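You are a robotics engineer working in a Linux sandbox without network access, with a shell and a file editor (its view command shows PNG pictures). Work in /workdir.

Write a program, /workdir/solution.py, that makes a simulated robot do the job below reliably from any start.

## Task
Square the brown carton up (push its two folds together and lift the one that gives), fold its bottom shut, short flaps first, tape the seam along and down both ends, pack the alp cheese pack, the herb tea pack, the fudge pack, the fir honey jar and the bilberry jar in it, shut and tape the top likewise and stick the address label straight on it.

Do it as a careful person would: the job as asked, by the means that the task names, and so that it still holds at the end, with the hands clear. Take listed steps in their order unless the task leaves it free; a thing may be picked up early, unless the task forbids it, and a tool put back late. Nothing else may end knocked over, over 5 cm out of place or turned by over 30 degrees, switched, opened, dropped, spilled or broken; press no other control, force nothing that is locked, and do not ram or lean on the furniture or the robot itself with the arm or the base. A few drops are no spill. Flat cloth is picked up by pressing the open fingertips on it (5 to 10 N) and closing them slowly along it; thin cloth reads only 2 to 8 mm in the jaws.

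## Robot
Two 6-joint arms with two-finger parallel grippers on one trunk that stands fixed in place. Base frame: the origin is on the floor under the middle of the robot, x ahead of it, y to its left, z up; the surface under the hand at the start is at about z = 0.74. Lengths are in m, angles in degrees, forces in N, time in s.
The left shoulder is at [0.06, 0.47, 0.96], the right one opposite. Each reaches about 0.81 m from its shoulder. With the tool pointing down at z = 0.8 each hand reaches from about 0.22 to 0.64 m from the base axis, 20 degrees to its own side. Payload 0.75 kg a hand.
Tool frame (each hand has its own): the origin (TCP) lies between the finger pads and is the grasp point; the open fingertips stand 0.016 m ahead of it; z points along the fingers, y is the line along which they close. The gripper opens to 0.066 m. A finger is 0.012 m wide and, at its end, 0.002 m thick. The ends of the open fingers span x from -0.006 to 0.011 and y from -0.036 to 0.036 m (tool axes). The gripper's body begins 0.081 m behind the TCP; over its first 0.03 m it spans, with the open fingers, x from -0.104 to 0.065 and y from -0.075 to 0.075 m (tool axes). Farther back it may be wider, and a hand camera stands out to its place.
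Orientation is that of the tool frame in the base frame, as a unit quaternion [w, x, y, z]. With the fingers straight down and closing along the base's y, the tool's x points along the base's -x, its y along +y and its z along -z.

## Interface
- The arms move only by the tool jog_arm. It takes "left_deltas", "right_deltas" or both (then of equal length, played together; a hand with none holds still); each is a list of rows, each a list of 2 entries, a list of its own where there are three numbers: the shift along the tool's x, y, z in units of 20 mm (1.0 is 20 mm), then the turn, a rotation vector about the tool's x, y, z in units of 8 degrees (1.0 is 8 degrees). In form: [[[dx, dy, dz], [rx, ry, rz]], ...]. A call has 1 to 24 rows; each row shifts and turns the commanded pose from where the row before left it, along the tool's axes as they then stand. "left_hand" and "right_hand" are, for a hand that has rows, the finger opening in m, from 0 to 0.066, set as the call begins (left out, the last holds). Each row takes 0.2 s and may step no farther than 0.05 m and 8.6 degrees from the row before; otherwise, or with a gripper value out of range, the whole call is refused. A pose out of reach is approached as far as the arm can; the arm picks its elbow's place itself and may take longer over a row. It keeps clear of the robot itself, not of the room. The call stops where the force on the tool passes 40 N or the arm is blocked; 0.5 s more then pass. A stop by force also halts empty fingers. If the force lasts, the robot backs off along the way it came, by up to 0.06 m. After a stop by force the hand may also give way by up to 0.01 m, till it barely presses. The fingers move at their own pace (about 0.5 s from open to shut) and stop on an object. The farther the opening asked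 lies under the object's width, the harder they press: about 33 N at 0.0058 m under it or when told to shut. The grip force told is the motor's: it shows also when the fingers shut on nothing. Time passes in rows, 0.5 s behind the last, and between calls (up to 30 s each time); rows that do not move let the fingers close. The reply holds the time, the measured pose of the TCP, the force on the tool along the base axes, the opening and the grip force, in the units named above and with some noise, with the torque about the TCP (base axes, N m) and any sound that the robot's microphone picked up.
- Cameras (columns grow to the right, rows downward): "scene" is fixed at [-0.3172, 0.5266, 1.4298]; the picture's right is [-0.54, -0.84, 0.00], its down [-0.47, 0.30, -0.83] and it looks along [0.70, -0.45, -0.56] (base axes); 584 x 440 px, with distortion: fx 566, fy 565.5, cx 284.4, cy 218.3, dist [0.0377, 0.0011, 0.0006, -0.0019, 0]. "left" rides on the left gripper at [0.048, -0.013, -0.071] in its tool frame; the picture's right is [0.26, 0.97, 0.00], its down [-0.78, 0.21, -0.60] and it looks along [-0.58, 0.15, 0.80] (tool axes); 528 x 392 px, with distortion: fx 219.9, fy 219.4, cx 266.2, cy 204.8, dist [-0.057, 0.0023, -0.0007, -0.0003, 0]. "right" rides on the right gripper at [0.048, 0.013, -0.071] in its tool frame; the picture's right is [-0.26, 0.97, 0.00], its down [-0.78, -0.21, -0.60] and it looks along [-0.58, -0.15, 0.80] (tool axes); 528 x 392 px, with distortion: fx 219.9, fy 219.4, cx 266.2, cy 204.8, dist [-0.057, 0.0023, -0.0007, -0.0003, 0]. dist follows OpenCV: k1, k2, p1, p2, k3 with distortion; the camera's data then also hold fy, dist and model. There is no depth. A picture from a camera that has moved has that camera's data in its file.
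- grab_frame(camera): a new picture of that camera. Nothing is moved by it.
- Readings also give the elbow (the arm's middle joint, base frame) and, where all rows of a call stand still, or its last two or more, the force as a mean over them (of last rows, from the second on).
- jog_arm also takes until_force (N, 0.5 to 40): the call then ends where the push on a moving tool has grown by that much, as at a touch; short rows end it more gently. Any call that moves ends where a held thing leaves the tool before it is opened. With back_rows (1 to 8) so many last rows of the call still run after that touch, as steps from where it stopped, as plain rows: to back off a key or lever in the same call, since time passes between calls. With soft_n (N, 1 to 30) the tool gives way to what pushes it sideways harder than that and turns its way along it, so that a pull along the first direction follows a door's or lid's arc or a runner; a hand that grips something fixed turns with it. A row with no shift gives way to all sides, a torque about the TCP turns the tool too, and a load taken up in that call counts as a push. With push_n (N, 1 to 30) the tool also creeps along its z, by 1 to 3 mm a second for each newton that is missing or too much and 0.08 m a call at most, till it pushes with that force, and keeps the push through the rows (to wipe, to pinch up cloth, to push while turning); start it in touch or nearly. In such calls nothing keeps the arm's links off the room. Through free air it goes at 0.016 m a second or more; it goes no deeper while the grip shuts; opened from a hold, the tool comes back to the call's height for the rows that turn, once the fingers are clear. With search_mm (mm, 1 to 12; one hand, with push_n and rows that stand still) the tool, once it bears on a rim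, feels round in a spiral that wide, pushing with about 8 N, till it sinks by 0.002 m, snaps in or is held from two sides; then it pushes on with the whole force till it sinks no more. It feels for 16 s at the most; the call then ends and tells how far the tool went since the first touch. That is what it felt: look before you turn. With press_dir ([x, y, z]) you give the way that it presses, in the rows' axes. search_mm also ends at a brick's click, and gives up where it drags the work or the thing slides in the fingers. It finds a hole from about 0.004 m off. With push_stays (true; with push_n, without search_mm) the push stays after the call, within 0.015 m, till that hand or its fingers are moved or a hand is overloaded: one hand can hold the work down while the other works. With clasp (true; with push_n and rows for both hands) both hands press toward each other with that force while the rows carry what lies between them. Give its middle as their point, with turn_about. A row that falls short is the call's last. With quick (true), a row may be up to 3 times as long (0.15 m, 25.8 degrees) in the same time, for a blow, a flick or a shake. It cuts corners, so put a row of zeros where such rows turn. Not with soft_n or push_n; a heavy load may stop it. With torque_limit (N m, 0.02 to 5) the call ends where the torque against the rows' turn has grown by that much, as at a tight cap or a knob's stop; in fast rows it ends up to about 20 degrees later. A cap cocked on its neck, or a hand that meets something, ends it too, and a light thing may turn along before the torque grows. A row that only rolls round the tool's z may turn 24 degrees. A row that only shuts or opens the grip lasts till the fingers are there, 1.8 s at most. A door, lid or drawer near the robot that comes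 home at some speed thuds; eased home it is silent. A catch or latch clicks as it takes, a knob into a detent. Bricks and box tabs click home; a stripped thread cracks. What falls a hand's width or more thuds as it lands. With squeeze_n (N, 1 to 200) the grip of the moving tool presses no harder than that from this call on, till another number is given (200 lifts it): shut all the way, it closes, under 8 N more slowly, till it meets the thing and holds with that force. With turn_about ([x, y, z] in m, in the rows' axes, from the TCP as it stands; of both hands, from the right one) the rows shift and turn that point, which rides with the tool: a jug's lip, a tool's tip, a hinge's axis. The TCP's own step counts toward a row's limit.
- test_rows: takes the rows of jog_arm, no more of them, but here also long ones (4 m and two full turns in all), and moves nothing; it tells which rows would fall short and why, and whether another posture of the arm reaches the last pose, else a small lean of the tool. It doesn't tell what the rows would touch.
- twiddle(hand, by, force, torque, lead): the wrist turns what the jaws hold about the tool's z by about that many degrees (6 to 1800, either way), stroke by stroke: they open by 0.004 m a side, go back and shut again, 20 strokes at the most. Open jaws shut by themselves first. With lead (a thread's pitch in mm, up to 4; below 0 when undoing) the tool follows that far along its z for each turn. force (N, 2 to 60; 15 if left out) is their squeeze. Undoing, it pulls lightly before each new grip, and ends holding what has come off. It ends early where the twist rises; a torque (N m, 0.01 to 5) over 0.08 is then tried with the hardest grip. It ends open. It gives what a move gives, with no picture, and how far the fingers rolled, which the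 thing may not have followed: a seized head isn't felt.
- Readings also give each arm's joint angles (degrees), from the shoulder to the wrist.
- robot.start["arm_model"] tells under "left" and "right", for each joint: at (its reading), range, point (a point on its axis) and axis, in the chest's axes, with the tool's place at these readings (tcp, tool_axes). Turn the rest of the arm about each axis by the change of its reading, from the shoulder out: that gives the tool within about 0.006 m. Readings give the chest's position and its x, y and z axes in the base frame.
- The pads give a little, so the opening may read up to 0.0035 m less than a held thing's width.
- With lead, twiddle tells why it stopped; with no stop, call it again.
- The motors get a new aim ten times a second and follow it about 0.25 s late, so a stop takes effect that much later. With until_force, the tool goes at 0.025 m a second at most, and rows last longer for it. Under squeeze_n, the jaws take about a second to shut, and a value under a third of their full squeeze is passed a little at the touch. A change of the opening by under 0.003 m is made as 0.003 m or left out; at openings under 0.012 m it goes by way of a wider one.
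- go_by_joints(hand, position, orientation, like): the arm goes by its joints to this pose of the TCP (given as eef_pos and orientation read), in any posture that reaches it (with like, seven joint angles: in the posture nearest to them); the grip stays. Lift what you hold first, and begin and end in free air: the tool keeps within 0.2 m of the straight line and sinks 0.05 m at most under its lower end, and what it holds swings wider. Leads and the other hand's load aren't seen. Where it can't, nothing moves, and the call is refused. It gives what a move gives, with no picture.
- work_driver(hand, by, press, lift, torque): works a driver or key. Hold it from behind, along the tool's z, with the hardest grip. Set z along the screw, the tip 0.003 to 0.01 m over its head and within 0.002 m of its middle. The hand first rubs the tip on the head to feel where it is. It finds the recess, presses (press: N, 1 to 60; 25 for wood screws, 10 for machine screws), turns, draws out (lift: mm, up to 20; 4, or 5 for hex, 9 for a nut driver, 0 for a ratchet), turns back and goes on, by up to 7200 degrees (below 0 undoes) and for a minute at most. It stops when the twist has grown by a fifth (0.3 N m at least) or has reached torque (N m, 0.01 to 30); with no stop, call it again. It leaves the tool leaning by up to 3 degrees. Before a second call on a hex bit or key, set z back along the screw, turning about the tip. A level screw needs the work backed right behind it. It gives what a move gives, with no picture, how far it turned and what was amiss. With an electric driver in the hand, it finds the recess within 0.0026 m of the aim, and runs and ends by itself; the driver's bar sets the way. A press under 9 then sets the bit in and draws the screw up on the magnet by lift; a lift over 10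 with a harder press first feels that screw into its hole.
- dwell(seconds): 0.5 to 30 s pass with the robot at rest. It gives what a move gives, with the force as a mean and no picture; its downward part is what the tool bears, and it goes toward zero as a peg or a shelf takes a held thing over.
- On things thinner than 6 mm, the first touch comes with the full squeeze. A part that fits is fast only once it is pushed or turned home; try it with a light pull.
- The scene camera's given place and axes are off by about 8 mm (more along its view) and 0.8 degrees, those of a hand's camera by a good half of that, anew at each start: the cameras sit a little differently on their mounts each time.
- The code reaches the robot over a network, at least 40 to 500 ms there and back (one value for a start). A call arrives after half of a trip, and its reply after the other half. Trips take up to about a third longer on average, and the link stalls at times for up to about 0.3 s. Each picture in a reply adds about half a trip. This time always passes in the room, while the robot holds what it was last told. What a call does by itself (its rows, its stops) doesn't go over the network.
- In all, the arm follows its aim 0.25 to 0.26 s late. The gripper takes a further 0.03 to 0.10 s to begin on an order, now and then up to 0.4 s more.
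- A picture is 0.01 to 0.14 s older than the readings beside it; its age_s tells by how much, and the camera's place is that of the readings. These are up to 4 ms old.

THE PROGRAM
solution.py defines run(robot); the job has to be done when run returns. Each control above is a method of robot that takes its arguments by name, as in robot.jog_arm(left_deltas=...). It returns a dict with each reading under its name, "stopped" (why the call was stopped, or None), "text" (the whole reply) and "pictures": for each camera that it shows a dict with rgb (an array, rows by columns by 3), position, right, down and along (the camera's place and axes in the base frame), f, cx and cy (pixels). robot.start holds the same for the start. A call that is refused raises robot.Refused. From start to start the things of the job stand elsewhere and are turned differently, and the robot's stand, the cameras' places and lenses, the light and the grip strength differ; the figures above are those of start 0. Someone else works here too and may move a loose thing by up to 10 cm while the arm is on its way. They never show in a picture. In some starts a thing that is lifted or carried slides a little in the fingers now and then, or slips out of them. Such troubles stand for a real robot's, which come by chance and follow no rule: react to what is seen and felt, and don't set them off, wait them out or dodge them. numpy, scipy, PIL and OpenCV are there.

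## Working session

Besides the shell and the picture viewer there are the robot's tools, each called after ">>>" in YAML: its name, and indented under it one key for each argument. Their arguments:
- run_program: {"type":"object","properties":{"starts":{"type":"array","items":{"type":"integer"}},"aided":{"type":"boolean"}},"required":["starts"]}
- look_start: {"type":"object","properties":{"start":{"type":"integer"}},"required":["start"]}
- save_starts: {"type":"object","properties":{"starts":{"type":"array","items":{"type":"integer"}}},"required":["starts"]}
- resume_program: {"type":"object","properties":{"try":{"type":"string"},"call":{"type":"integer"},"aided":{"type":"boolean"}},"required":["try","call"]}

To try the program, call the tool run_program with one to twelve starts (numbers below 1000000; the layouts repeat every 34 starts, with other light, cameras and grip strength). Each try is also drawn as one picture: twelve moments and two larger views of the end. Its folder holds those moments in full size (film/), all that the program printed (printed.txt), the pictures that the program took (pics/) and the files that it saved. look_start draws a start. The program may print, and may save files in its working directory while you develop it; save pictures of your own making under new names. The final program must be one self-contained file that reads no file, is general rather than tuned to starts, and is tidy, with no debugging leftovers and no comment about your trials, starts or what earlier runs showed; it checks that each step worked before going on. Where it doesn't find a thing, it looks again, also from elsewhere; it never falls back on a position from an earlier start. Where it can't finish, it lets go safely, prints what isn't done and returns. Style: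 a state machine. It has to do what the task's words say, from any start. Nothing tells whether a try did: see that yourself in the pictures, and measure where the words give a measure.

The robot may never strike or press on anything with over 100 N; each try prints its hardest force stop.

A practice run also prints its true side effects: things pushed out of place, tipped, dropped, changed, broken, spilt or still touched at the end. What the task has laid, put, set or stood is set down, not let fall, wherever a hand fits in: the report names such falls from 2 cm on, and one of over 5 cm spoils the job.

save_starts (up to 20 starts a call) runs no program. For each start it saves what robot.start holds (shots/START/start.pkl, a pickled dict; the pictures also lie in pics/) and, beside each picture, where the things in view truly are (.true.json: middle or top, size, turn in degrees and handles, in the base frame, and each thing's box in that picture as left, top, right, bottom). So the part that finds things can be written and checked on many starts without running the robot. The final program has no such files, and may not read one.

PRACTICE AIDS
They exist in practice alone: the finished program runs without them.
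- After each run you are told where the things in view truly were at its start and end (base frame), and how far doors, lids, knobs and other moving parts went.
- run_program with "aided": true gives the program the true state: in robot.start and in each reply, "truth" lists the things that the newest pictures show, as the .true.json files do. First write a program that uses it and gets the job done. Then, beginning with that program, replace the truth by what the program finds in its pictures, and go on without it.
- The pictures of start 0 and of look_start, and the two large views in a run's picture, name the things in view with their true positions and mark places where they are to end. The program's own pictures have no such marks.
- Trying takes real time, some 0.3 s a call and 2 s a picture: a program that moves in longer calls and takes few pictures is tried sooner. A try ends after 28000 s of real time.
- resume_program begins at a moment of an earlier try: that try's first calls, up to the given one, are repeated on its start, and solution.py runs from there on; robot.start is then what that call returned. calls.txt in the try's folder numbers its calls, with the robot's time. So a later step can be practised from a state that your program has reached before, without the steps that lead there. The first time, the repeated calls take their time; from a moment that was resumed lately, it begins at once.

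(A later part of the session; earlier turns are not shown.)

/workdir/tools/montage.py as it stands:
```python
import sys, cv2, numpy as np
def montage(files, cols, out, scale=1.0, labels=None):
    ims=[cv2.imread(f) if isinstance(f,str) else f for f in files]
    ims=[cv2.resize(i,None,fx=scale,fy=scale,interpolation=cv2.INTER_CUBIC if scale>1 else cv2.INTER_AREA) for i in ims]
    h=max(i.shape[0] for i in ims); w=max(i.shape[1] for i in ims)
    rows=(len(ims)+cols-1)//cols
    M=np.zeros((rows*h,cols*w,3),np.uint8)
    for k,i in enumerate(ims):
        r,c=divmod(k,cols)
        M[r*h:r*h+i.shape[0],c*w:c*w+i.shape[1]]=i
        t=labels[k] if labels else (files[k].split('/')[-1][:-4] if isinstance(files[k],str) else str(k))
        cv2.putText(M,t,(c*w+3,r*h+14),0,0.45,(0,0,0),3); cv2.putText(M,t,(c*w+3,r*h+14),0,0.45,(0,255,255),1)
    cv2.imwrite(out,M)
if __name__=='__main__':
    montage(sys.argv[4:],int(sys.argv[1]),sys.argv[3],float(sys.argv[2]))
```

>>> run_program:
  starts: [0,4,8,13,19,20,21,26]
  aided: true

```text
start 0: the program ran to its end; ended at 59 s after 38 calls; force stops 0; side effects: none; picture: runs/044_start0/film.png
truly, at the start (base frame, m): brown carton middle [0.387, -0.003, 0.742], turned -63.0 degrees; alp cheese pack middle [0.303, 0.24, 0.761], turned -24.0 degrees; brown carton inside top [0.342, -0.026, 0.828], turned -63.0 degrees; herb tea pack middle [0.356, 0.435, 0.762], turned -78.0 degrees; fudge pack middle [0.427, 0.233, 0.756], turned 44.0 degrees; fir honey jar middle [0.523, 0.209, 0.764], turned 104.0 degrees; bilberry jar middle [0.3, 0.335, 0.764], turned -164.0 degrees; address label middle [0.483, -0.588, 0.815], turned -68.0 degrees; brown carton left bottom flap middle [0.286, -0.016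, 0.749], turned to 0.0 degrees (shut 90.0, open 0.0); brown carton front bottom flap middle [0.299, -0.049, 0.742], turned to 0.0 degrees (shut 90.0, open 0.0); brown carton left wall middle [0.37, 0.028, 0.749], turned to 2.0 degrees (shut 90.0, open 0.0); brown carton back bottom flap middle [0.376, -0.2, 0.752], turned to 0.0 degrees (shut 90.0, open 0.0); brown carton back wall middle [0.464, -0.154, 0.752], turned to 178.0 degrees (shut 90.0, open 0.0); brown carton left top flap middle [0.455, 0.071, 0.749], turned to 0.0 degrees (shut 90.0, open 0.0); brown carton front top flap middle [0.474, 0.042, 0.742], turned to 0.0 degrees (shut 90.0, open 0.0); brown carton back top flap middle [0.552, -0.109, 0.752], turned to 0.0 degrees (shut 90.0, open 0.0)
truly, at the end (base frame, m): brown carton middle [0.387, -0.003, 0.742], turned -63.0 degrees; alp cheese pack middle [0.303, 0.24, 0.761], turned -24.0 degrees; brown carton inside top [0.342, -0.026, 0.828], turned -63.0 degrees; herb tea pack middle [0.356, 0.435, 0.762], turned -78.0 degrees; fudge pack middle [0.427, 0.233, 0.756], turned 44.0 degrees; fir honey jar middle [0.523, 0.209, 0.764], turned 104.0 degrees; bilberry jar middle [0.3, 0.335, 0.764], turned -164.0 degrees; address label middle [0.483, -0.588, 0.815], turned -68.0 degrees; red tape gun middle [0.49, -0.364, 0.769], turned 1.0 degrees; brown carton right bottom flap middle [0.396, -0.229, 0.745], turned to -0.0 degrees (shut 90.0, open 0.0); brown carton right wall middle [0.48, -0.186, 0.745], turned to 2.0 degrees (shut 90.0, open 0.0); label feeder middle [0.507, -0.578, 0.777], turned -68.0 degrees; brown carton back bottom flap middle [0.376, -0.2, 0.752], turned to 0.0 degrees (shut 90.0, open 0.0); brown carton back wall middle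 [0.464, -0.154, 0.752], turned to 178.0 degrees (shut 90.0, open 0.0); brown carton right top flap middle [0.565, -0.142, 0.745], turned to -0.0 degrees (shut 90.0, open 0.0); brown carton back top flap middle [0.552, -0.109, 0.752], turned to 0.0 degrees (shut 90.0, open 0.0)
truly, parts that move: brown carton left bottom flap turns from 90 (shut) to 0 (open) degrees: 0 at the start, 0 to 0 on the way, 0 at the end; brown carton front bottom flap turns from 90 (shut) to 0 (open) degrees: 0 at the start, 0 to 0 on the way, 0 at the end; brown carton left wall turns from 90 (shut) to 0 (open) degrees: 2 at the start, 2 to 2 on the way, 2 at the end; brown carton back bottom flap turns from 90 (shut) to 0 (open) degrees: 0 at the start, 0 to 0 on the way, 0 at the end; brown carton back wall turns from 90 (shut) to 0 (open) degrees: 178 at the start, 178 to 178 on the way, 178 at the end; brown carton left top flap turns from 90 (shut) to 0 (open) degrees: 0 at the start, 0 to 0 on the way, 0 at the end; brown carton front top flap turns from 90 (shut) to 0 (open) degrees: 0 at the start, 0 to 0 on the way, 0 at the end; brown carton back top flap turns from 90 (shut) to 0 (open) degrees: 0 at the start, 0 to 0 on the way, 0 at the end

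start 4: the program ran to its end; ended at 54 s after 37 calls; force stops 0; side effects: none; picture: runs/044_start4/film.png
truly, at the start (base frame, m): brown carton middle [0.271, 0.074, 0.742], turned -78.0 degrees; alp cheese pack middle [0.249, 0.256, 0.761], turned 179.0 degrees; brown carton inside top [0.222, 0.064, 0.828], turned -78.0 degrees; herb tea pack middle [0.317, 0.451, 0.762], turned -71.0 degrees; fudge pack middle [0.364, 0.299, 0.756], turned -11.0 degrees; fir honey jar middle [0.474, 0.462, 0.764], turned -168.0 degrees; bilberry jar middle [0.515, 0.333, 0.764], turned -174.0 degrees; address label middle [0.265, -0.484, 0.815], turned -121.0 degrees; brown carton back top flap middle [0.402, -0.072, 0.752], turned to 0.0 degrees (shut 90.0, open 0.0); brown carton back wall middle [0.305, -0.092, 0.752], turned to 178.0 degrees (shut 90.0, open 0.0); brown carton front top flap middle [0.368, 0.095, 0.742], turned to 0.0 degrees (shut 90.0, open 0.0); brown carton left top flap middle [0.357, 0.128, 0.749], turned to 0.0 degrees (shut 90.0, open 0.0); brown carton left wall middle [0.264, 0.109, 0.749], turned to 2.0 degrees (shut 90.0, open 0.0); brown carton back bottom flap middle [0.209, -0.112, 0.752], turned to 0.0 degrees (shut 90.0, open 0.0); brown carton left bottom flap middle [0.171, 0.089, 0.749], turned to 0.0 degrees (shut 90.0, open 0.0); leaflet middle [0.702, 0.076, 0.873], turned -95.0 degrees
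truly, at the end (base frame, m): brown carton middle [0.271, 0.074, 0.742], turned -78.0 degrees; alp cheese pack middle [0.249, 0.256, 0.761], turned 179.0 degrees; brown carton inside top [0.222, 0.064, 0.828], turned -78.0 degrees; herb tea pack middle [0.317, 0.451, 0.762], turned -71.0 degrees; fudge pack middle [0.364, 0.299, 0.756], turned -11.0 degrees; fir honey jar middle [0.474, 0.462, 0.764], turned -168.0 degrees; bilberry jar middle [0.515, 0.333, 0.764], turned -174.0 degrees; address label middle [0.265, -0.484, 0.815], turned -121.0 degrees; red tape gun middle [0.465, -0.32, 0.769], turned 3.0 degrees; label feeder middle [0.287, -0.497, 0.777], turned -121.0 degrees; brown carton left top flap middle [0.357, 0.128, 0.749], turned to 0.0 degrees (shut 90.0, open 0.0); brown carton right top flap middle [0.406, -0.107, 0.745], turned to -0.0 degrees (shut 90.0, open 0.0); brown carton front top flap middle [0.368, 0.095, 0.742], turned to 0.0 degrees (shut 90.0, open 0.0); leaflet middle [0.702, 0.076, 0.873], turned -95.0 degrees; brown carton right wall middle [0.313, -0.127, 0.745], turned to 2.0 degrees (shut 90.0, open 0.0); brown carton back top flap middle [0.402, -0.072, 0.752], turned to 0.0 degrees (shut 90.0, open 0.0)
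truly, parts that move: brown carton back top flap turns from 90 (shut) to 0 (open) degrees: 0 at the start, 0 to 0 on the way, 0 at the end; brown carton back wall turns from 90 (shut) to 0 (open) degrees: 178 at the start, 178 to 178 on the way, 178 at the end; brown carton front top flap turns from 90 (shut) to 0 (open) degrees: 0 at the start, 0 to 0 on the way, 0 at the end; brown carton left top flap turns from 90 (shut) to 0 (open) degrees: 0 at the start, 0 to 0 on the way, 0 at the end; brown carton left wall turns from 90 (shut) to 0 (open) degrees: 2 at the start, 2 to 2 on the way, 2 at the end; brown carton back bottom flap turns from 90 (shut) to 0 (open) degrees: 0 at the start, 0 to 0 on the way, 0 at the end; brown carton left bottom flap turns from 90 (shut) to 0 (open) degrees: 0 at the start, 0 to 0 on the way, 0 at the end; brown carton front bottom flap turns from 90 (shut) to 0 (open) degrees: 0 at the start, 0 to 0 on the way, 0 at the end

start 8: the program ran to its end; ended at 51 s after 36 calls; force stops 0; side effects: none; picture: runs/044_start8/film.png
truly, at the start (base frame, m): brown carton middle [0.307, -0.055, 0.742], turned -59.0 degrees; alp cheese pack middle [0.343, 0.34, 0.761], turned 3.0 degrees; brown carton inside top [0.265, -0.081, 0.828], turned -59.0 degrees; herb tea pack middle [0.582, 0.154, 0.762], turned -50.0 degrees; fudge pack middle [0.334, 0.189, 0.756], turned 69.0 degrees; fir honey jar middle [0.227, 0.194, 0.764], turned -135.0 degrees; bilberry jar middle [0.426, 0.223, 0.764], turned -172.0 degrees; address label middle [0.289, -0.568, 0.815], turned -72.0 degrees; brown carton back wall middle [0.395, -0.201, 0.752], turned to 178.0 degrees (shut 90.0, open 0.0); brown carton back top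 flap middle [0.479, -0.15, 0.752], turned to 0.0 degrees (shut 90.0, open 0.0); brown carton back bottom flap middle [0.31, -0.252, 0.752], turned to 0.0 degrees (shut 90.0, open 0.0); red tape gun middle [0.469, -0.379, 0.769], turned 10.0 degrees; brown carton left top flap middle [0.371, 0.024, 0.749], turned to 0.0 degrees (shut 90.0, open 0.0); brown carton front top flap middle [0.392, -0.004, 0.742], turned to 0.0 degrees (shut 90.0, open 0.0); brown carton left wall middle [0.289, -0.025, 0.749], turned to 2.0 degrees (shut 90.0, open 0.0); brown carton front bottom flap middle [0.222, -0.106, 0.742], turned to 0.0 degrees (shut 90.0, open 0.0)
truly, at the end (base frame, m): brown carton middle [0.307, -0.055, 0.742], turned -59.0 degrees; alp cheese pack middle [0.343, 0.34, 0.761], turned 3.0 degrees; brown carton inside top [0.265, -0.081, 0.828], turned -59.0 degrees; herb tea pack middle [0.582, 0.154, 0.762], turned -50.0 degrees; fudge pack middle [0.334, 0.189, 0.756], turned 69.0 degrees; fir honey jar middle [0.227, 0.194, 0.764], turned -135.0 degrees; bilberry jar middle [0.426, 0.223, 0.764], turned -172.0 degrees; address label middle [0.289, -0.568, 0.815], turned -72.0 degrees; red tape gun middle [0.469, -0.379, 0.769], turned 10.0 degrees; brown carton right wall middle [0.413, -0.231, 0.745], turned to 2.0 degrees (shut 90.0, open 0.0); brown carton back wall middle [0.395, -0.201, 0.752], turned to 178.0 degrees (shut 90.0, open 0.0); brown carton right top flap middle [0.494, -0.182, 0.745], turned to -0.0 degrees (shut 90.0, open 0.0); brown carton back bottom flap middle [0.31, -0.252, 0.752], turned to 0.0 degrees (shut 90.0, open 0.0); brown carton back top flap middle [0.479, -0.15, 0.752], turned to 0.0 degrees (shut 90.0, open 0.0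); label feeder middle [0.314, -0.56, 0.777], turned -72.0 degrees; leaflet middle [0.77, -0.124, 0.873], turned -91.0 degrees
truly, parts that move: brown carton back wall turns from 90 (shut) to 0 (open) degrees: 178 at the start, 178 to 178 on the way, 178 at the end; brown carton back top flap turns from 90 (shut) to 0 (open) degrees: 0 at the start, 0 to 0 on the way, 0 at the end; brown carton back bottom flap turns from 90 (shut) to 0 (open) degrees: 0 at the start, 0 to 0 on the way, 0 at the end; brown carton left top flap turns from 90 (shut) to 0 (open) degrees: 0 at the start, 0 to 0 on the way, 0 at the end; brown carton front top flap turns from 90 (shut) to 0 (open) degrees: 0 at the start, 0 to 0 on the way, 0 at the end; brown carton left wall turns from 90 (shut) to 0 (open) degrees: 2 at the start, 2 to 2 on the way, 2 at the end; brown carton front bottom flap turns from 90 (shut) to 0 (open) degrees: 0 at the start, 0 to 0 on the way, 0 at the end; brown carton left bottom flap turns from 90 (shut) to 0 (open) degrees: 0 at the start, 0 to 0 on the way, 0 at the end

start 13: the program ran to its end; ended at 54 s after 37 calls; force stops 0; side effects: none; picture: runs/044_start13/film.png
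truly, at the start (base frame, m): brown carton middle [0.429, 0.049, 0.742], turned -90.0 degrees; alp cheese pack middle [0.462, 0.295, 0.761], turned 77.0 degrees; brown carton inside top [0.38, 0.049, 0.828], turned -90.0 degrees; herb tea pack middle [0.319, 0.277, 0.762], turned -89.0 degrees; fudge pack middle [0.557, 0.233, 0.756], turned -94.0 degrees; fir honey jar middle [0.355, 0.416, 0.764], turned 12.0 degrees; bilberry jar middle [0.565, 0.409, 0.764], turned 56.0 degrees; address label middle [0.308, -0.531, 0.815], turned -77.0 degrees; brown carton back bottom flap middle [0.329, -0.12, 0.752], turned to 0.0 degrees (shut 90.0, open 0.0); brown carton back wall middle [0.428, -0.121, 0.752], turned to 178.0 degrees (shut 90.0, open 0.0); brown carton front bottom flap middle [0.331, 0.05, 0.742], turned to 0.0 degrees (shut 90.0, open 0.0); brown carton left bottom flap middle [0.335, 0.085, 0.749], turned to 0.0 degrees (shut 90.0, open 0.0); brown carton left wall middle [0.43, 0.084, 0.749], turned to 2.0 degrees (shut 90.0, open 0.0); brown carton back top flap middle [0.527, -0.122, 0.752], turned to 0.0 degrees (shut 90.0, open 0.0); brown carton front top flap middle [0.528, 0.048, 0.742], turned to 0.0 degrees (shut 90.0, open 0.0); brown carton left top flap middle [0.525, 0.083, 0.749], turned to 0.0 degrees (shut 90.0, open 0.0)
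truly, at the end (base frame, m): brown carton middle [0.429, 0.049, 0.742], turned -90.0 degrees; alp cheese pack middle [0.462, 0.295, 0.761], turned 77.0 degrees; brown carton inside top [0.38, 0.049, 0.828], turned -90.0 degrees; herb tea pack middle [0.319, 0.277, 0.762], turned -89.0 degrees; fudge pack middle [0.557, 0.233, 0.756], turned -94.0 degrees; fir honey jar middle [0.355, 0.416, 0.764], turned 12.0 degrees; bilberry jar middle [0.565, 0.409, 0.764], turned 56.0 degrees; address label middle [0.308, -0.531, 0.815], turned -77.0 degrees; red tape gun middle [0.479, -0.34, 0.769], turned -9.0 degrees; label feeder middle [0.333, -0.525, 0.777], turned -77.0 degrees; brown carton right top flap middle [0.523, -0.157, 0.745], turned to -0.0 degrees (shut 90.0, open 0.0); brown carton right wall middle [0.428, -0.156, 0.745], turned to 2.0 degrees (shut 90.0, open 0.0); brown carton back top flap middle [0.527, -0.122, 0.752], turned to 0.0 degrees (shut 90.0, open 0.0); brown carton back wall middle [0.428, -0.121, 0.752], turned to 178.0 degrees (shut 90.0, open 0.0); brown carton right bottom flap middle [0.333, -0.155, 0.745], turned to -0.0 degrees (shut 90.0, open 0.0); brown carton left top flap middle [0.525, 0.083, 0.749], turned to 0.0 degrees (shut 90.0, open 0.0)
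truly, parts that move: brown carton back bottom flap turns from 90 (shut) to 0 (open) degrees: 0 at the start, 0 to 0 on the way, 0 at the end; brown carton back wall turns from 90 (shut) to 0 (open) degrees: 178 at the start, 178 to 178 on the way, 178 at the end; brown carton front bottom flap turns from 90 (shut) to 0 (open) degrees: 0 at the start, 0 to 0 on the way, 0 at the end; brown carton left bottom flap turns from 90 (shut) to 0 (open) degrees: 0 at the start, 0 to 0 on the way, 0 at the end; brown carton left wall turns from 90 (shut) to 0 (open) degrees: 2 at the start, 2 to 2 on the way, 2 at the end; brown carton back top flap turns from 90 (shut) to 0 (open) degrees: 0 at the start, 0 to 0 on the way, 0 at the end; brown carton front top flap turns from 90 (shut) to 0 (open) degrees: 0 at the start, 0 to 0 on the way, 0 at the end; brown carton left top flap turns from 90 (shut) to 0 (open) degrees: 0 at the start, 0 to 0 on the way, 0 at the end

start 19: the program ran to its end; ended at 54 s after 37 calls; force stops 0; side effects: none; picture: runs/044_start19/film.png
truly, at the start (base frame, m): brown carton middle [0.454, 0.193, 0.742], turned -85.0 degrees; alp cheese pack middle [0.413, 0.384, 0.761], turned 50.0 degrees; brown carton inside top [0.404, 0.189, 0.828], turned -85.0 degrees; herb tea pack middle [0.594, 0.365, 0.762], turned -34.0 degrees; fudge pack middle [0.616, 0.505, 0.756], turned 20.0 degrees; fir honey jar middle [0.458, 0.491, 0.764], turned 47.0 degrees; bilberry jar middle [0.714, 0.472, 0.764], turned -84.0 degrees; address label middle [0.527, -0.366, 0.815], turned -110.0 degrees; brown carton back bottom flap middle [0.37, 0.015, 0.752], turned to 0.0 degrees (shut 90.0, open 0.0); brown carton front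 bottom flap middle [0.355, 0.185, 0.742], turned to 0.0 degrees (shut 90.0, open 0.0); brown carton back wall middle [0.468, 0.023, 0.752], turned to 178.0 degrees (shut 90.0, open 0.0); brown carton left bottom flap middle [0.356, 0.22, 0.749], turned to 0.0 degrees (shut 90.0, open 0.0); brown carton left wall middle [0.451, 0.228, 0.749], turned to 2.0 degrees (shut 90.0, open 0.0); brown carton back top flap middle [0.567, 0.032, 0.752], turned to 0.0 degrees (shut 90.0, open 0.0); brown carton front top flap middle [0.552, 0.201, 0.742], turned to 0.0 degrees (shut 90.0, open 0.0); brown carton left top flap middle [0.546, 0.236, 0.749], turned to 0.0 degrees (shut 90.0, open 0.0)
truly, at the end (base frame, m): brown carton middle [0.454, 0.193, 0.742], turned -85.0 degrees; alp cheese pack middle [0.413, 0.384, 0.761], turned 50.0 degrees; brown carton inside top [0.404, 0.189, 0.828], turned -85.0 degrees; herb tea pack middle [0.594, 0.365, 0.762], turned -34.0 degrees; fudge pack middle [0.616, 0.505, 0.756], turned 20.0 degrees; fir honey jar middle [0.458, 0.491, 0.764], turned 47.0 degrees; bilberry jar middle [0.714, 0.472, 0.764], turned -84.0 degrees; address label middle [0.527, -0.366, 0.815], turned -110.0 degrees; label feeder middle [0.552, -0.375, 0.777], turned -110.0 degrees; brown carton left wall middle [0.451, 0.228, 0.749], turned to 2.0 degrees (shut 90.0, open 0.0); brown carton left top flap middle [0.546, 0.236, 0.749], turned to 0.0 degrees (shut 90.0, open 0.0); brown carton front top flap middle [0.552, 0.201, 0.742], turned to 0.0 degrees (shut 90.0, open 0.0); red tape gun middle [0.55, -0.18, 0.769], turned -1.0 degrees; brown carton left bottom flap middle [0.356, 0.22, 0.749], turned to 0.0 degrees (shut 90.0, open 0.0); brown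 carton front bottom flap middle [0.355, 0.185, 0.742], turned to 0.0 degrees (shut 90.0, open 0.0); brown carton back wall middle [0.468, 0.023, 0.752], turned to 178.0 degrees (shut 90.0, open 0.0)
truly, parts that move: brown carton back bottom flap turns from 90 (shut) to 0 (open) degrees: 0 at the start, 0 to 0 on the way, 0 at the end; brown carton front bottom flap turns from 90 (shut) to 0 (open) degrees: 0 at the start, 0 to 0 on the way, 0 at the end; brown carton back wall turns from 90 (shut) to 0 (open) degrees: 178 at the start, 178 to 178 on the way, 178 at the end; brown carton left bottom flap turns from 90 (shut) to 0 (open) degrees: 0 at the start, 0 to 0 on the way, 0 at the end; brown carton left wall turns from 90 (shut) to 0 (open) degrees: 2 at the start, 2 to 2 on the way, 2 at the end; brown carton back top flap turns from 90 (shut) to 0 (open) degrees: 0 at the start, 0 to 0 on the way, 0 at the end; brown carton front top flap turns from 90 (shut) to 0 (open) degrees: 0 at the start, 0 to 0 on the way, 0 at the end; brown carton left top flap turns from 90 (shut) to 0 (open) degrees: 0 at the start, 0 to 0 on the way, 0 at the end

start 20: the program ran to its end; ended at 68 s after 37 calls; force stops 0; side effects: none; picture: runs/044_start20/film.png
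truly, at the start (base frame, m): brown carton middle [0.466, 0.204, 0.742], turned -101.0 degrees; alp cheese pack middle [0.271, 0.341, 0.761], turned -90.0 degrees; brown carton inside top [0.417, 0.213, 0.828], turned -101.0 degrees; herb tea pack middle [0.403, 0.4, 0.762], turned -87.0 degrees; fudge pack middle [0.39, 0.507, 0.756], turned -147.0 degrees; fir honey jar middle [0.272, 0.543, 0.764], turned 2.0 degrees; bilberry jar middle [0.531, 0.507, 0.764], turned 172.0 degrees; address label middle [0.416, -0.368, 0.815], turned -81.0 degrees; brown carton back bottom flap middle [0.338, 0.055, 0.752], turned to 0.0 degrees (shut 90.0, open 0.0); brown carton back wall middle [0.435, 0.037, 0.752], turned to 178.0 degrees (shut 90.0, open 0.0); red tape gun middle [0.406, -0.166, 0.769], turned 7.0 degrees; brown carton back top flap middle [0.532, 0.019, 0.752], turned to 0.0 degrees (shut 90.0, open 0.0); brown carton front bottom flap middle [0.369, 0.222, 0.742], turned to 0.0 degrees (shut 90.0, open 0.0); brown carton left bottom flap middle [0.379, 0.256, 0.749], turned to 0.0 degrees (shut 90.0, open 0.0); brown carton left wall middle [0.473, 0.238, 0.749], turned to 2.0 degrees (shut 90.0, open 0.0); brown carton front top flap middle [0.563, 0.186, 0.742], turned to 0.0 degrees (shut 90.0, open 0.0)
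truly, at the end (base frame, m): brown carton middle [0.466, 0.204, 0.742], turned -101.0 degrees; alp cheese pack middle [0.271, 0.341, 0.761], turned -90.0 degrees; brown carton inside top [0.417, 0.213, 0.828], turned -101.0 degrees; herb tea pack middle [0.403, 0.4, 0.762], turned -87.0 degrees; fudge pack middle [0.39, 0.507, 0.756], turned -147.0 degrees; fir honey jar middle [0.272, 0.543, 0.764], turned 2.0 degrees; bilberry jar middle [0.531, 0.507, 0.764], turned 172.0 degrees; address label middle [0.416, -0.368, 0.815], turned -81.0 degrees; label feeder middle [0.442, -0.363, 0.777], turned -81.0 degrees; brown carton left wall middle [0.473, 0.238, 0.749], turned to 2.0 degrees (shut 90.0, open 0.0); brown carton left bottom flap middle [0.379, 0.256, 0.749], turned to 0.0 degrees (shut 90.0, open 0.0); brown carton left top flap middle [0.566, 0.221, 0.749], turned to 0.0 degrees (shut 90.0, open 0.0); brown carton front bottom flap middle [0.369, 0.222, 0.742], turned to 0.0 degrees (shut 90.0, open 0.0); brown carton front top flap middle [0.563, 0.186, 0.742], turned to 0.0 degrees (shut 90.0, open 0.0); red tape gun middle [0.406, -0.166, 0.769], turned 7.0 degrees; brown carton back wall middle [0.435, 0.037, 0.752], turned to 178.0 degrees (shut 90.0, open 0.0)
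truly, parts that move: brown carton back bottom flap turns from 90 (shut) to 0 (open) degrees: 0 at the start, 0 to 0 on the way, 0 at the end; brown carton back wall turns from 90 (shut) to 0 (open) degrees: 178 at the start, 178 to 178 on the way, 178 at the end; brown carton back top flap turns from 90 (shut) to 0 (open) degrees: 0 at the start, 0 to 0 on the way, 0 at the end; brown carton front bottom flap turns from 90 (shut) to 0 (open) degrees: 0 at the start, 0 to 0 on the way, 0 at the end; brown carton left bottom flap turns from 90 (shut) to 0 (open) degrees: 0 at the start, 0 to 0 on the way, 0 at the end; brown carton left wall turns from 90 (shut) to 0 (open) degrees: 2 at the start, 2 to 2 on the way, 2 at the end; brown carton front top flap turns from 90 (shut) to 0 (open) degrees: 0 at the start, 0 to 0 on the way, 0 at the end; brown carton left top flap turns from 90 (shut) to 0 (open) degrees: 0 at the start, 0 to 0 on the way, 0 at the end

start 21: the program ran to its end; ended at 65 s after 37 calls; force stops 0; side effects: none; picture: runs/044_start21/film.png
truly, at the start (base frame, m): brown carton middle [0.369, 0.034, 0.742], turned -83.0 degrees; alp cheese pack middle [0.311, 0.303, 0.761], turned -102.0 degrees; brown carton inside top [0.32, 0.028, 0.828], turned -83.0 degrees; herb tea pack middle [0.435, 0.277, 0.762], turned -81.0 degrees; fudge pack middle [0.556, 0.26, 0.756], turned -19.0 degrees; fir honey jar middle [0.429, 0.395, 0.764], turned 178.0 degrees; bilberry jar middle [0.303, 0.472, 0.764], turned 55.0 degrees; address label middle [0.437, -0.524, 0.815], turned -90.0 degrees; brown carton left wall middle [0.365, 0.069, 0.749], turned to 2.0 degrees (shut 90.0, open 0.0); brown carton left bottom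 flap middle [0.271, 0.058, 0.749], turned to 0.0 degrees (shut 90.0, open 0.0); brown carton front bottom flap middle [0.271, 0.023, 0.742], turned to 0.0 degrees (shut 90.0, open 0.0); brown carton left top flap middle [0.459, 0.08, 0.749], turned to 0.0 degrees (shut 90.0, open 0.0); brown carton back wall middle [0.389, -0.135, 0.752], turned to 178.0 degrees (shut 90.0, open 0.0); brown carton front top flap middle [0.467, 0.046, 0.742], turned to 0.0 degrees (shut 90.0, open 0.0); brown carton back bottom flap middle [0.29, -0.146, 0.752], turned to 0.0 degrees (shut 90.0, open 0.0); brown carton back top flap middle [0.487, -0.123, 0.752], turned to 0.0 degrees (shut 90.0, open 0.0)
truly, at the end (base frame, m): brown carton middle [0.369, 0.034, 0.742], turned -83.0 degrees; alp cheese pack middle [0.311, 0.303, 0.761], turned -102.0 degrees; herb tea pack middle [0.435, 0.277, 0.762], turned -81.0 degrees; fudge pack middle [0.556, 0.26, 0.756], turned -19.0 degrees; fir honey jar middle [0.429, 0.395, 0.764], turned 178.0 degrees; bilberry jar middle [0.303, 0.472, 0.764], turned 55.0 degrees; address label middle [0.437, -0.524, 0.815], turned -90.0 degrees; red tape gun middle [0.403, -0.363, 0.769], turned 1.0 degrees; label feeder middle [0.463, -0.525, 0.777], turned -90.0 degrees; brown carton right top flap middle [0.487, -0.159, 0.745], turned to -0.0 degrees (shut 90.0, open 0.0); brown carton right wall middle [0.393, -0.17, 0.745], turned to 2.0 degrees (shut 90.0, open 0.0); brown carton back top flap middle [0.487, -0.123, 0.752], turned to 0.0 degrees (shut 90.0, open 0.0); brown carton back wall middle [0.389, -0.135, 0.752], turned to 178.0 degrees (shut 90.0, open 0.0); brown carton right bottom flap middle [0.298, -0.181, 0.745], turned to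 -0.0 degrees (shut 90.0, open 0.0); brown carton back bottom flap middle [0.29, -0.146, 0.752], turned to 0.0 degrees (shut 90.0, open 0.0); brown carton left top flap middle [0.459, 0.08, 0.749], turned to 0.0 degrees (shut 90.0, open 0.0)
truly, parts that move: brown carton left wall turns from 90 (shut) to 0 (open) degrees: 2 at the start, 2 to 2 on the way, 2 at the end; brown carton left bottom flap turns from 90 (shut) to 0 (open) degrees: 0 at the start, 0 to 0 on the way, 0 at the end; brown carton front bottom flap turns from 90 (shut) to 0 (open) degrees: 0 at the start, 0 to 0 on the way, 0 at the end; brown carton left top flap turns from 90 (shut) to 0 (open) degrees: 0 at the start, 0 to 0 on the way, 0 at the end; brown carton back wall turns from 90 (shut) to 0 (open) degrees: 178 at the start, 178 to 178 on the way, 178 at the end; brown carton front top flap turns from 90 (shut) to 0 (open) degrees: 0 at the start, 0 to 0 on the way, 0 at the end; brown carton back bottom flap turns from 90 (shut) to 0 (open) degrees: 0 at the start, 0 to 0 on the way, 0 at the end; brown carton back top flap turns from 90 (shut) to 0 (open) degrees: 0 at the start, 0 to 0 on the way, 0 at the end

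start 26: the program ran to its end; ended at 54 s after 36 calls; force stops 0; side effects: none; picture: runs/044_start26/film.png
truly, at the start (base frame, m): brown carton middle [0.44, 0.028, 0.742], turned -87.0 degrees; alp cheese pack middle [0.337, 0.386, 0.761], turned 1.0 degrees; brown carton inside top [0.39, 0.026, 0.828], turned -87.0 degrees; herb tea pack middle [0.452, 0.402, 0.762], turned -158.0 degrees; fudge pack middle [0.454, 0.253, 0.756], turned 106.0 degrees; fir honey jar middle [0.558, 0.224, 0.764], turned 50.0 degrees; bilberry jar middle [0.329, 0.291, 0.764], turned -17.0 degrees; address label middle [0.396, -0.58, 0.815], turned -114.0 degrees; brown carton front bottom flap middle [0.341, 0.024, 0.742], turned to 0.0 degrees (shut 90.0, open 0.0); brown carton back bottom flap middle [0.349, -0.146, 0.752], turned to 0.0 degrees (shut 90.0, open 0.0); brown carton left bottom flap middle [0.344, 0.059, 0.749], turned to 0.0 degrees (shut 90.0, open 0.0); brown carton back wall middle [0.447, -0.141, 0.752], turned to 178.0 degrees (shut 90.0, open 0.0); brown carton left wall middle [0.438, 0.063, 0.749], turned to 2.0 degrees (shut 90.0, open 0.0); brown carton right bottom flap middle [0.354, -0.181, 0.745], turned to -0.0 degrees (shut 90.0, open 0.0); brown carton right wall middle [0.449, -0.177, 0.745], turned to 2.0 degrees (shut 90.0, open 0.0); brown carton front top flap middle [0.539, 0.033, 0.742], turned to 0.0 degrees (shut 90.0, open 0.0)
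truly, at the end (base frame, m): brown carton middle [0.44, 0.028, 0.742], turned -87.0 degrees; alp cheese pack middle [0.337, 0.386, 0.761], turned 1.0 degrees; brown carton inside top [0.39, 0.026, 0.828], turned -87.0 degrees; herb tea pack middle [0.452, 0.402, 0.762], turned -158.0 degrees; fudge pack middle [0.454, 0.253, 0.756], turned 106.0 degrees; fir honey jar middle [0.558, 0.224, 0.764], turned 50.0 degrees; bilberry jar middle [0.329, 0.291, 0.764], turned -17.0 degrees; address label middle [0.396, -0.58, 0.815], turned -114.0 degrees; red tape gun middle [0.461, -0.375, 0.769], turned -5.0 degrees; brown carton right wall middle [0.449, -0.177, 0.745], turned to 2.0 degrees (shut 90.0, open 0.0); brown carton right top flap middle [0.544, -0.172, 0.745], turned to -0.0 degrees (shut 90.0, open 0.0); label feeder middle [0.419, -0.59, 0.777], turned -114.0 degrees; brown carton back wall middle [0.447, -0.141, 0.752], turned to 178.0 degrees (shut 90.0, open 0.0); brown carton right bottom flap middle [0.354, -0.181, 0.745], turned to -0.0 degrees (shut 90.0, open 0.0); brown carton back top flap middle [0.546, -0.137, 0.752], turned to 0.0 degrees (shut 90.0, open 0.0); brown carton back bottom flap middle [0.349, -0.146, 0.752], turned to 0.0 degrees (shut 90.0, open 0.0)
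truly, parts that move: brown carton front bottom flap turns from 90 (shut) to 0 (open) degrees: 0 at the start, 0 to 0 on the way, 0 at the end; brown carton back bottom flap turns from 90 (shut) to 0 (open) degrees: 0 at the start, 0 to 0 on the way, 0 at the end; brown carton left bottom flap turns from 90 (shut) to 0 (open) degrees: 0 at the start, 0 to 0 on the way, 0 at the end; brown carton back wall turns from 90 (shut) to 0 (open) degrees: 178 at the start, 178 to 178 on the way, 178 at the end; brown carton left wall turns from 90 (shut) to 0 (open) degrees: 2 at the start, 2 to 2 on the way, 2 at the end; brown carton right bottom flap turns from 90 (shut) to 0 (open) degrees: -0 at the start, -0 to -0 on the way, -0 at the end; brown carton right wall turns from 90 (shut) to 0 (open) degrees: 2 at the start, 2 to 2 on the way, 2 at the end; brown carton front top flap turns from 90 (shut) to 0 (open) degrees: 0 at the start, 0 to 0 on the way, 0 at the end
```

```bash
cd /workdir; tail -qn3 runs/044_start{0,20}/printed.txt | grep calls; head -12 runs/044_start0/printed.txt | cut -c1-120; ls runs/044_start13/pics | head -8; python3 tools/montage.py 6 0.6 tmp/m.png $(ls runs/044_start13/pics/*left.png | tail -11 | sed -n '1p;3p;5p;6p;8p;10p') $(ls runs/044_start20/pics/*right.png | tail -11| sed -n '2p;4p;5p;6p;7p;11p') $(ls runs/044_start19/pics/*left.png | tail -11| sed -n '2p;4p;5p;7p;9p;11p') $(for s in 0 4 8 21 26 13; do ls runs/044_start$s/pics/*right.png | tail -11| sed -n '5p'; done)
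```

```text
calls 38 real 72s cpu 1s
calls 37 real 80s cpu 1s
0 4 20.3 [-0.   0.7  0.5 -0.4  0.6  0.2] [ 0.   0.3 -0.3  0.3  0.5 -0.7]
1 7 22.8 [ 0.3  0.2 -0.2 -0.4  0.2  0.2] [ 0.  -0.6  0.7 -0.3 -0.4  0.4]
2 10 27.6 [-0.2 -0.  -0.1  0.6  0.1 -0.9] [ 0.1  0.  -0.3  0.5  0.2 -0.5]
3 13 30.7 [ 0.4 -0.2 -0.  -0.2 -0.   0.5] [ 0.3  0.1 -0.2 -0.4  0.1  0.7]
4 16 34.8 [-0.6 -1.3  0.3  0.8 -0.3 -0.6] [-0.3 -0.   0.3  0.8 -0.4 -0.6]
5 19 38.7 [-0.1  1.4  0.1  0.4  0.3 -0.2] [-0.1  0.8 -0.2  0.4  0.3 -0.2]
6 23 42.8 [ 0.1  0.6 -0.4 -0.4  0.2  0.1] [-0.1  0.4 -0.2 -0.2 -0.  -0.2]
7 27 49.7 [-0.1  0.4  0.2 -0.2 -0.2 -0.5] [ 0.   0.4  0.4 -0.6  0.1 -0.2]
8 30 52.6 [-0.1 -0.2  1.   0.4 -0.  -0.4] [ 0.1 -0.4  1.1  0.5 -0.1 -0.3]
9 33 55.0 [ 0.1 -0.1 -0.2 -0.3  0.4  0.3] [ 0.1 -0.5 -0.4 -0.1  0.4  0.3]
10 36 59.1 [-0.3  0.1 -0.1  0.4  0.1  0. ] [-0.2  0.4  0.   0.4 -0.1  0.1]
calls 38 real 72s cpu 1s
000_left.json
000_left.png
000_right.json
000_right.png
000_scene.json
000_scene.png
006_left.json
006_left.png
```

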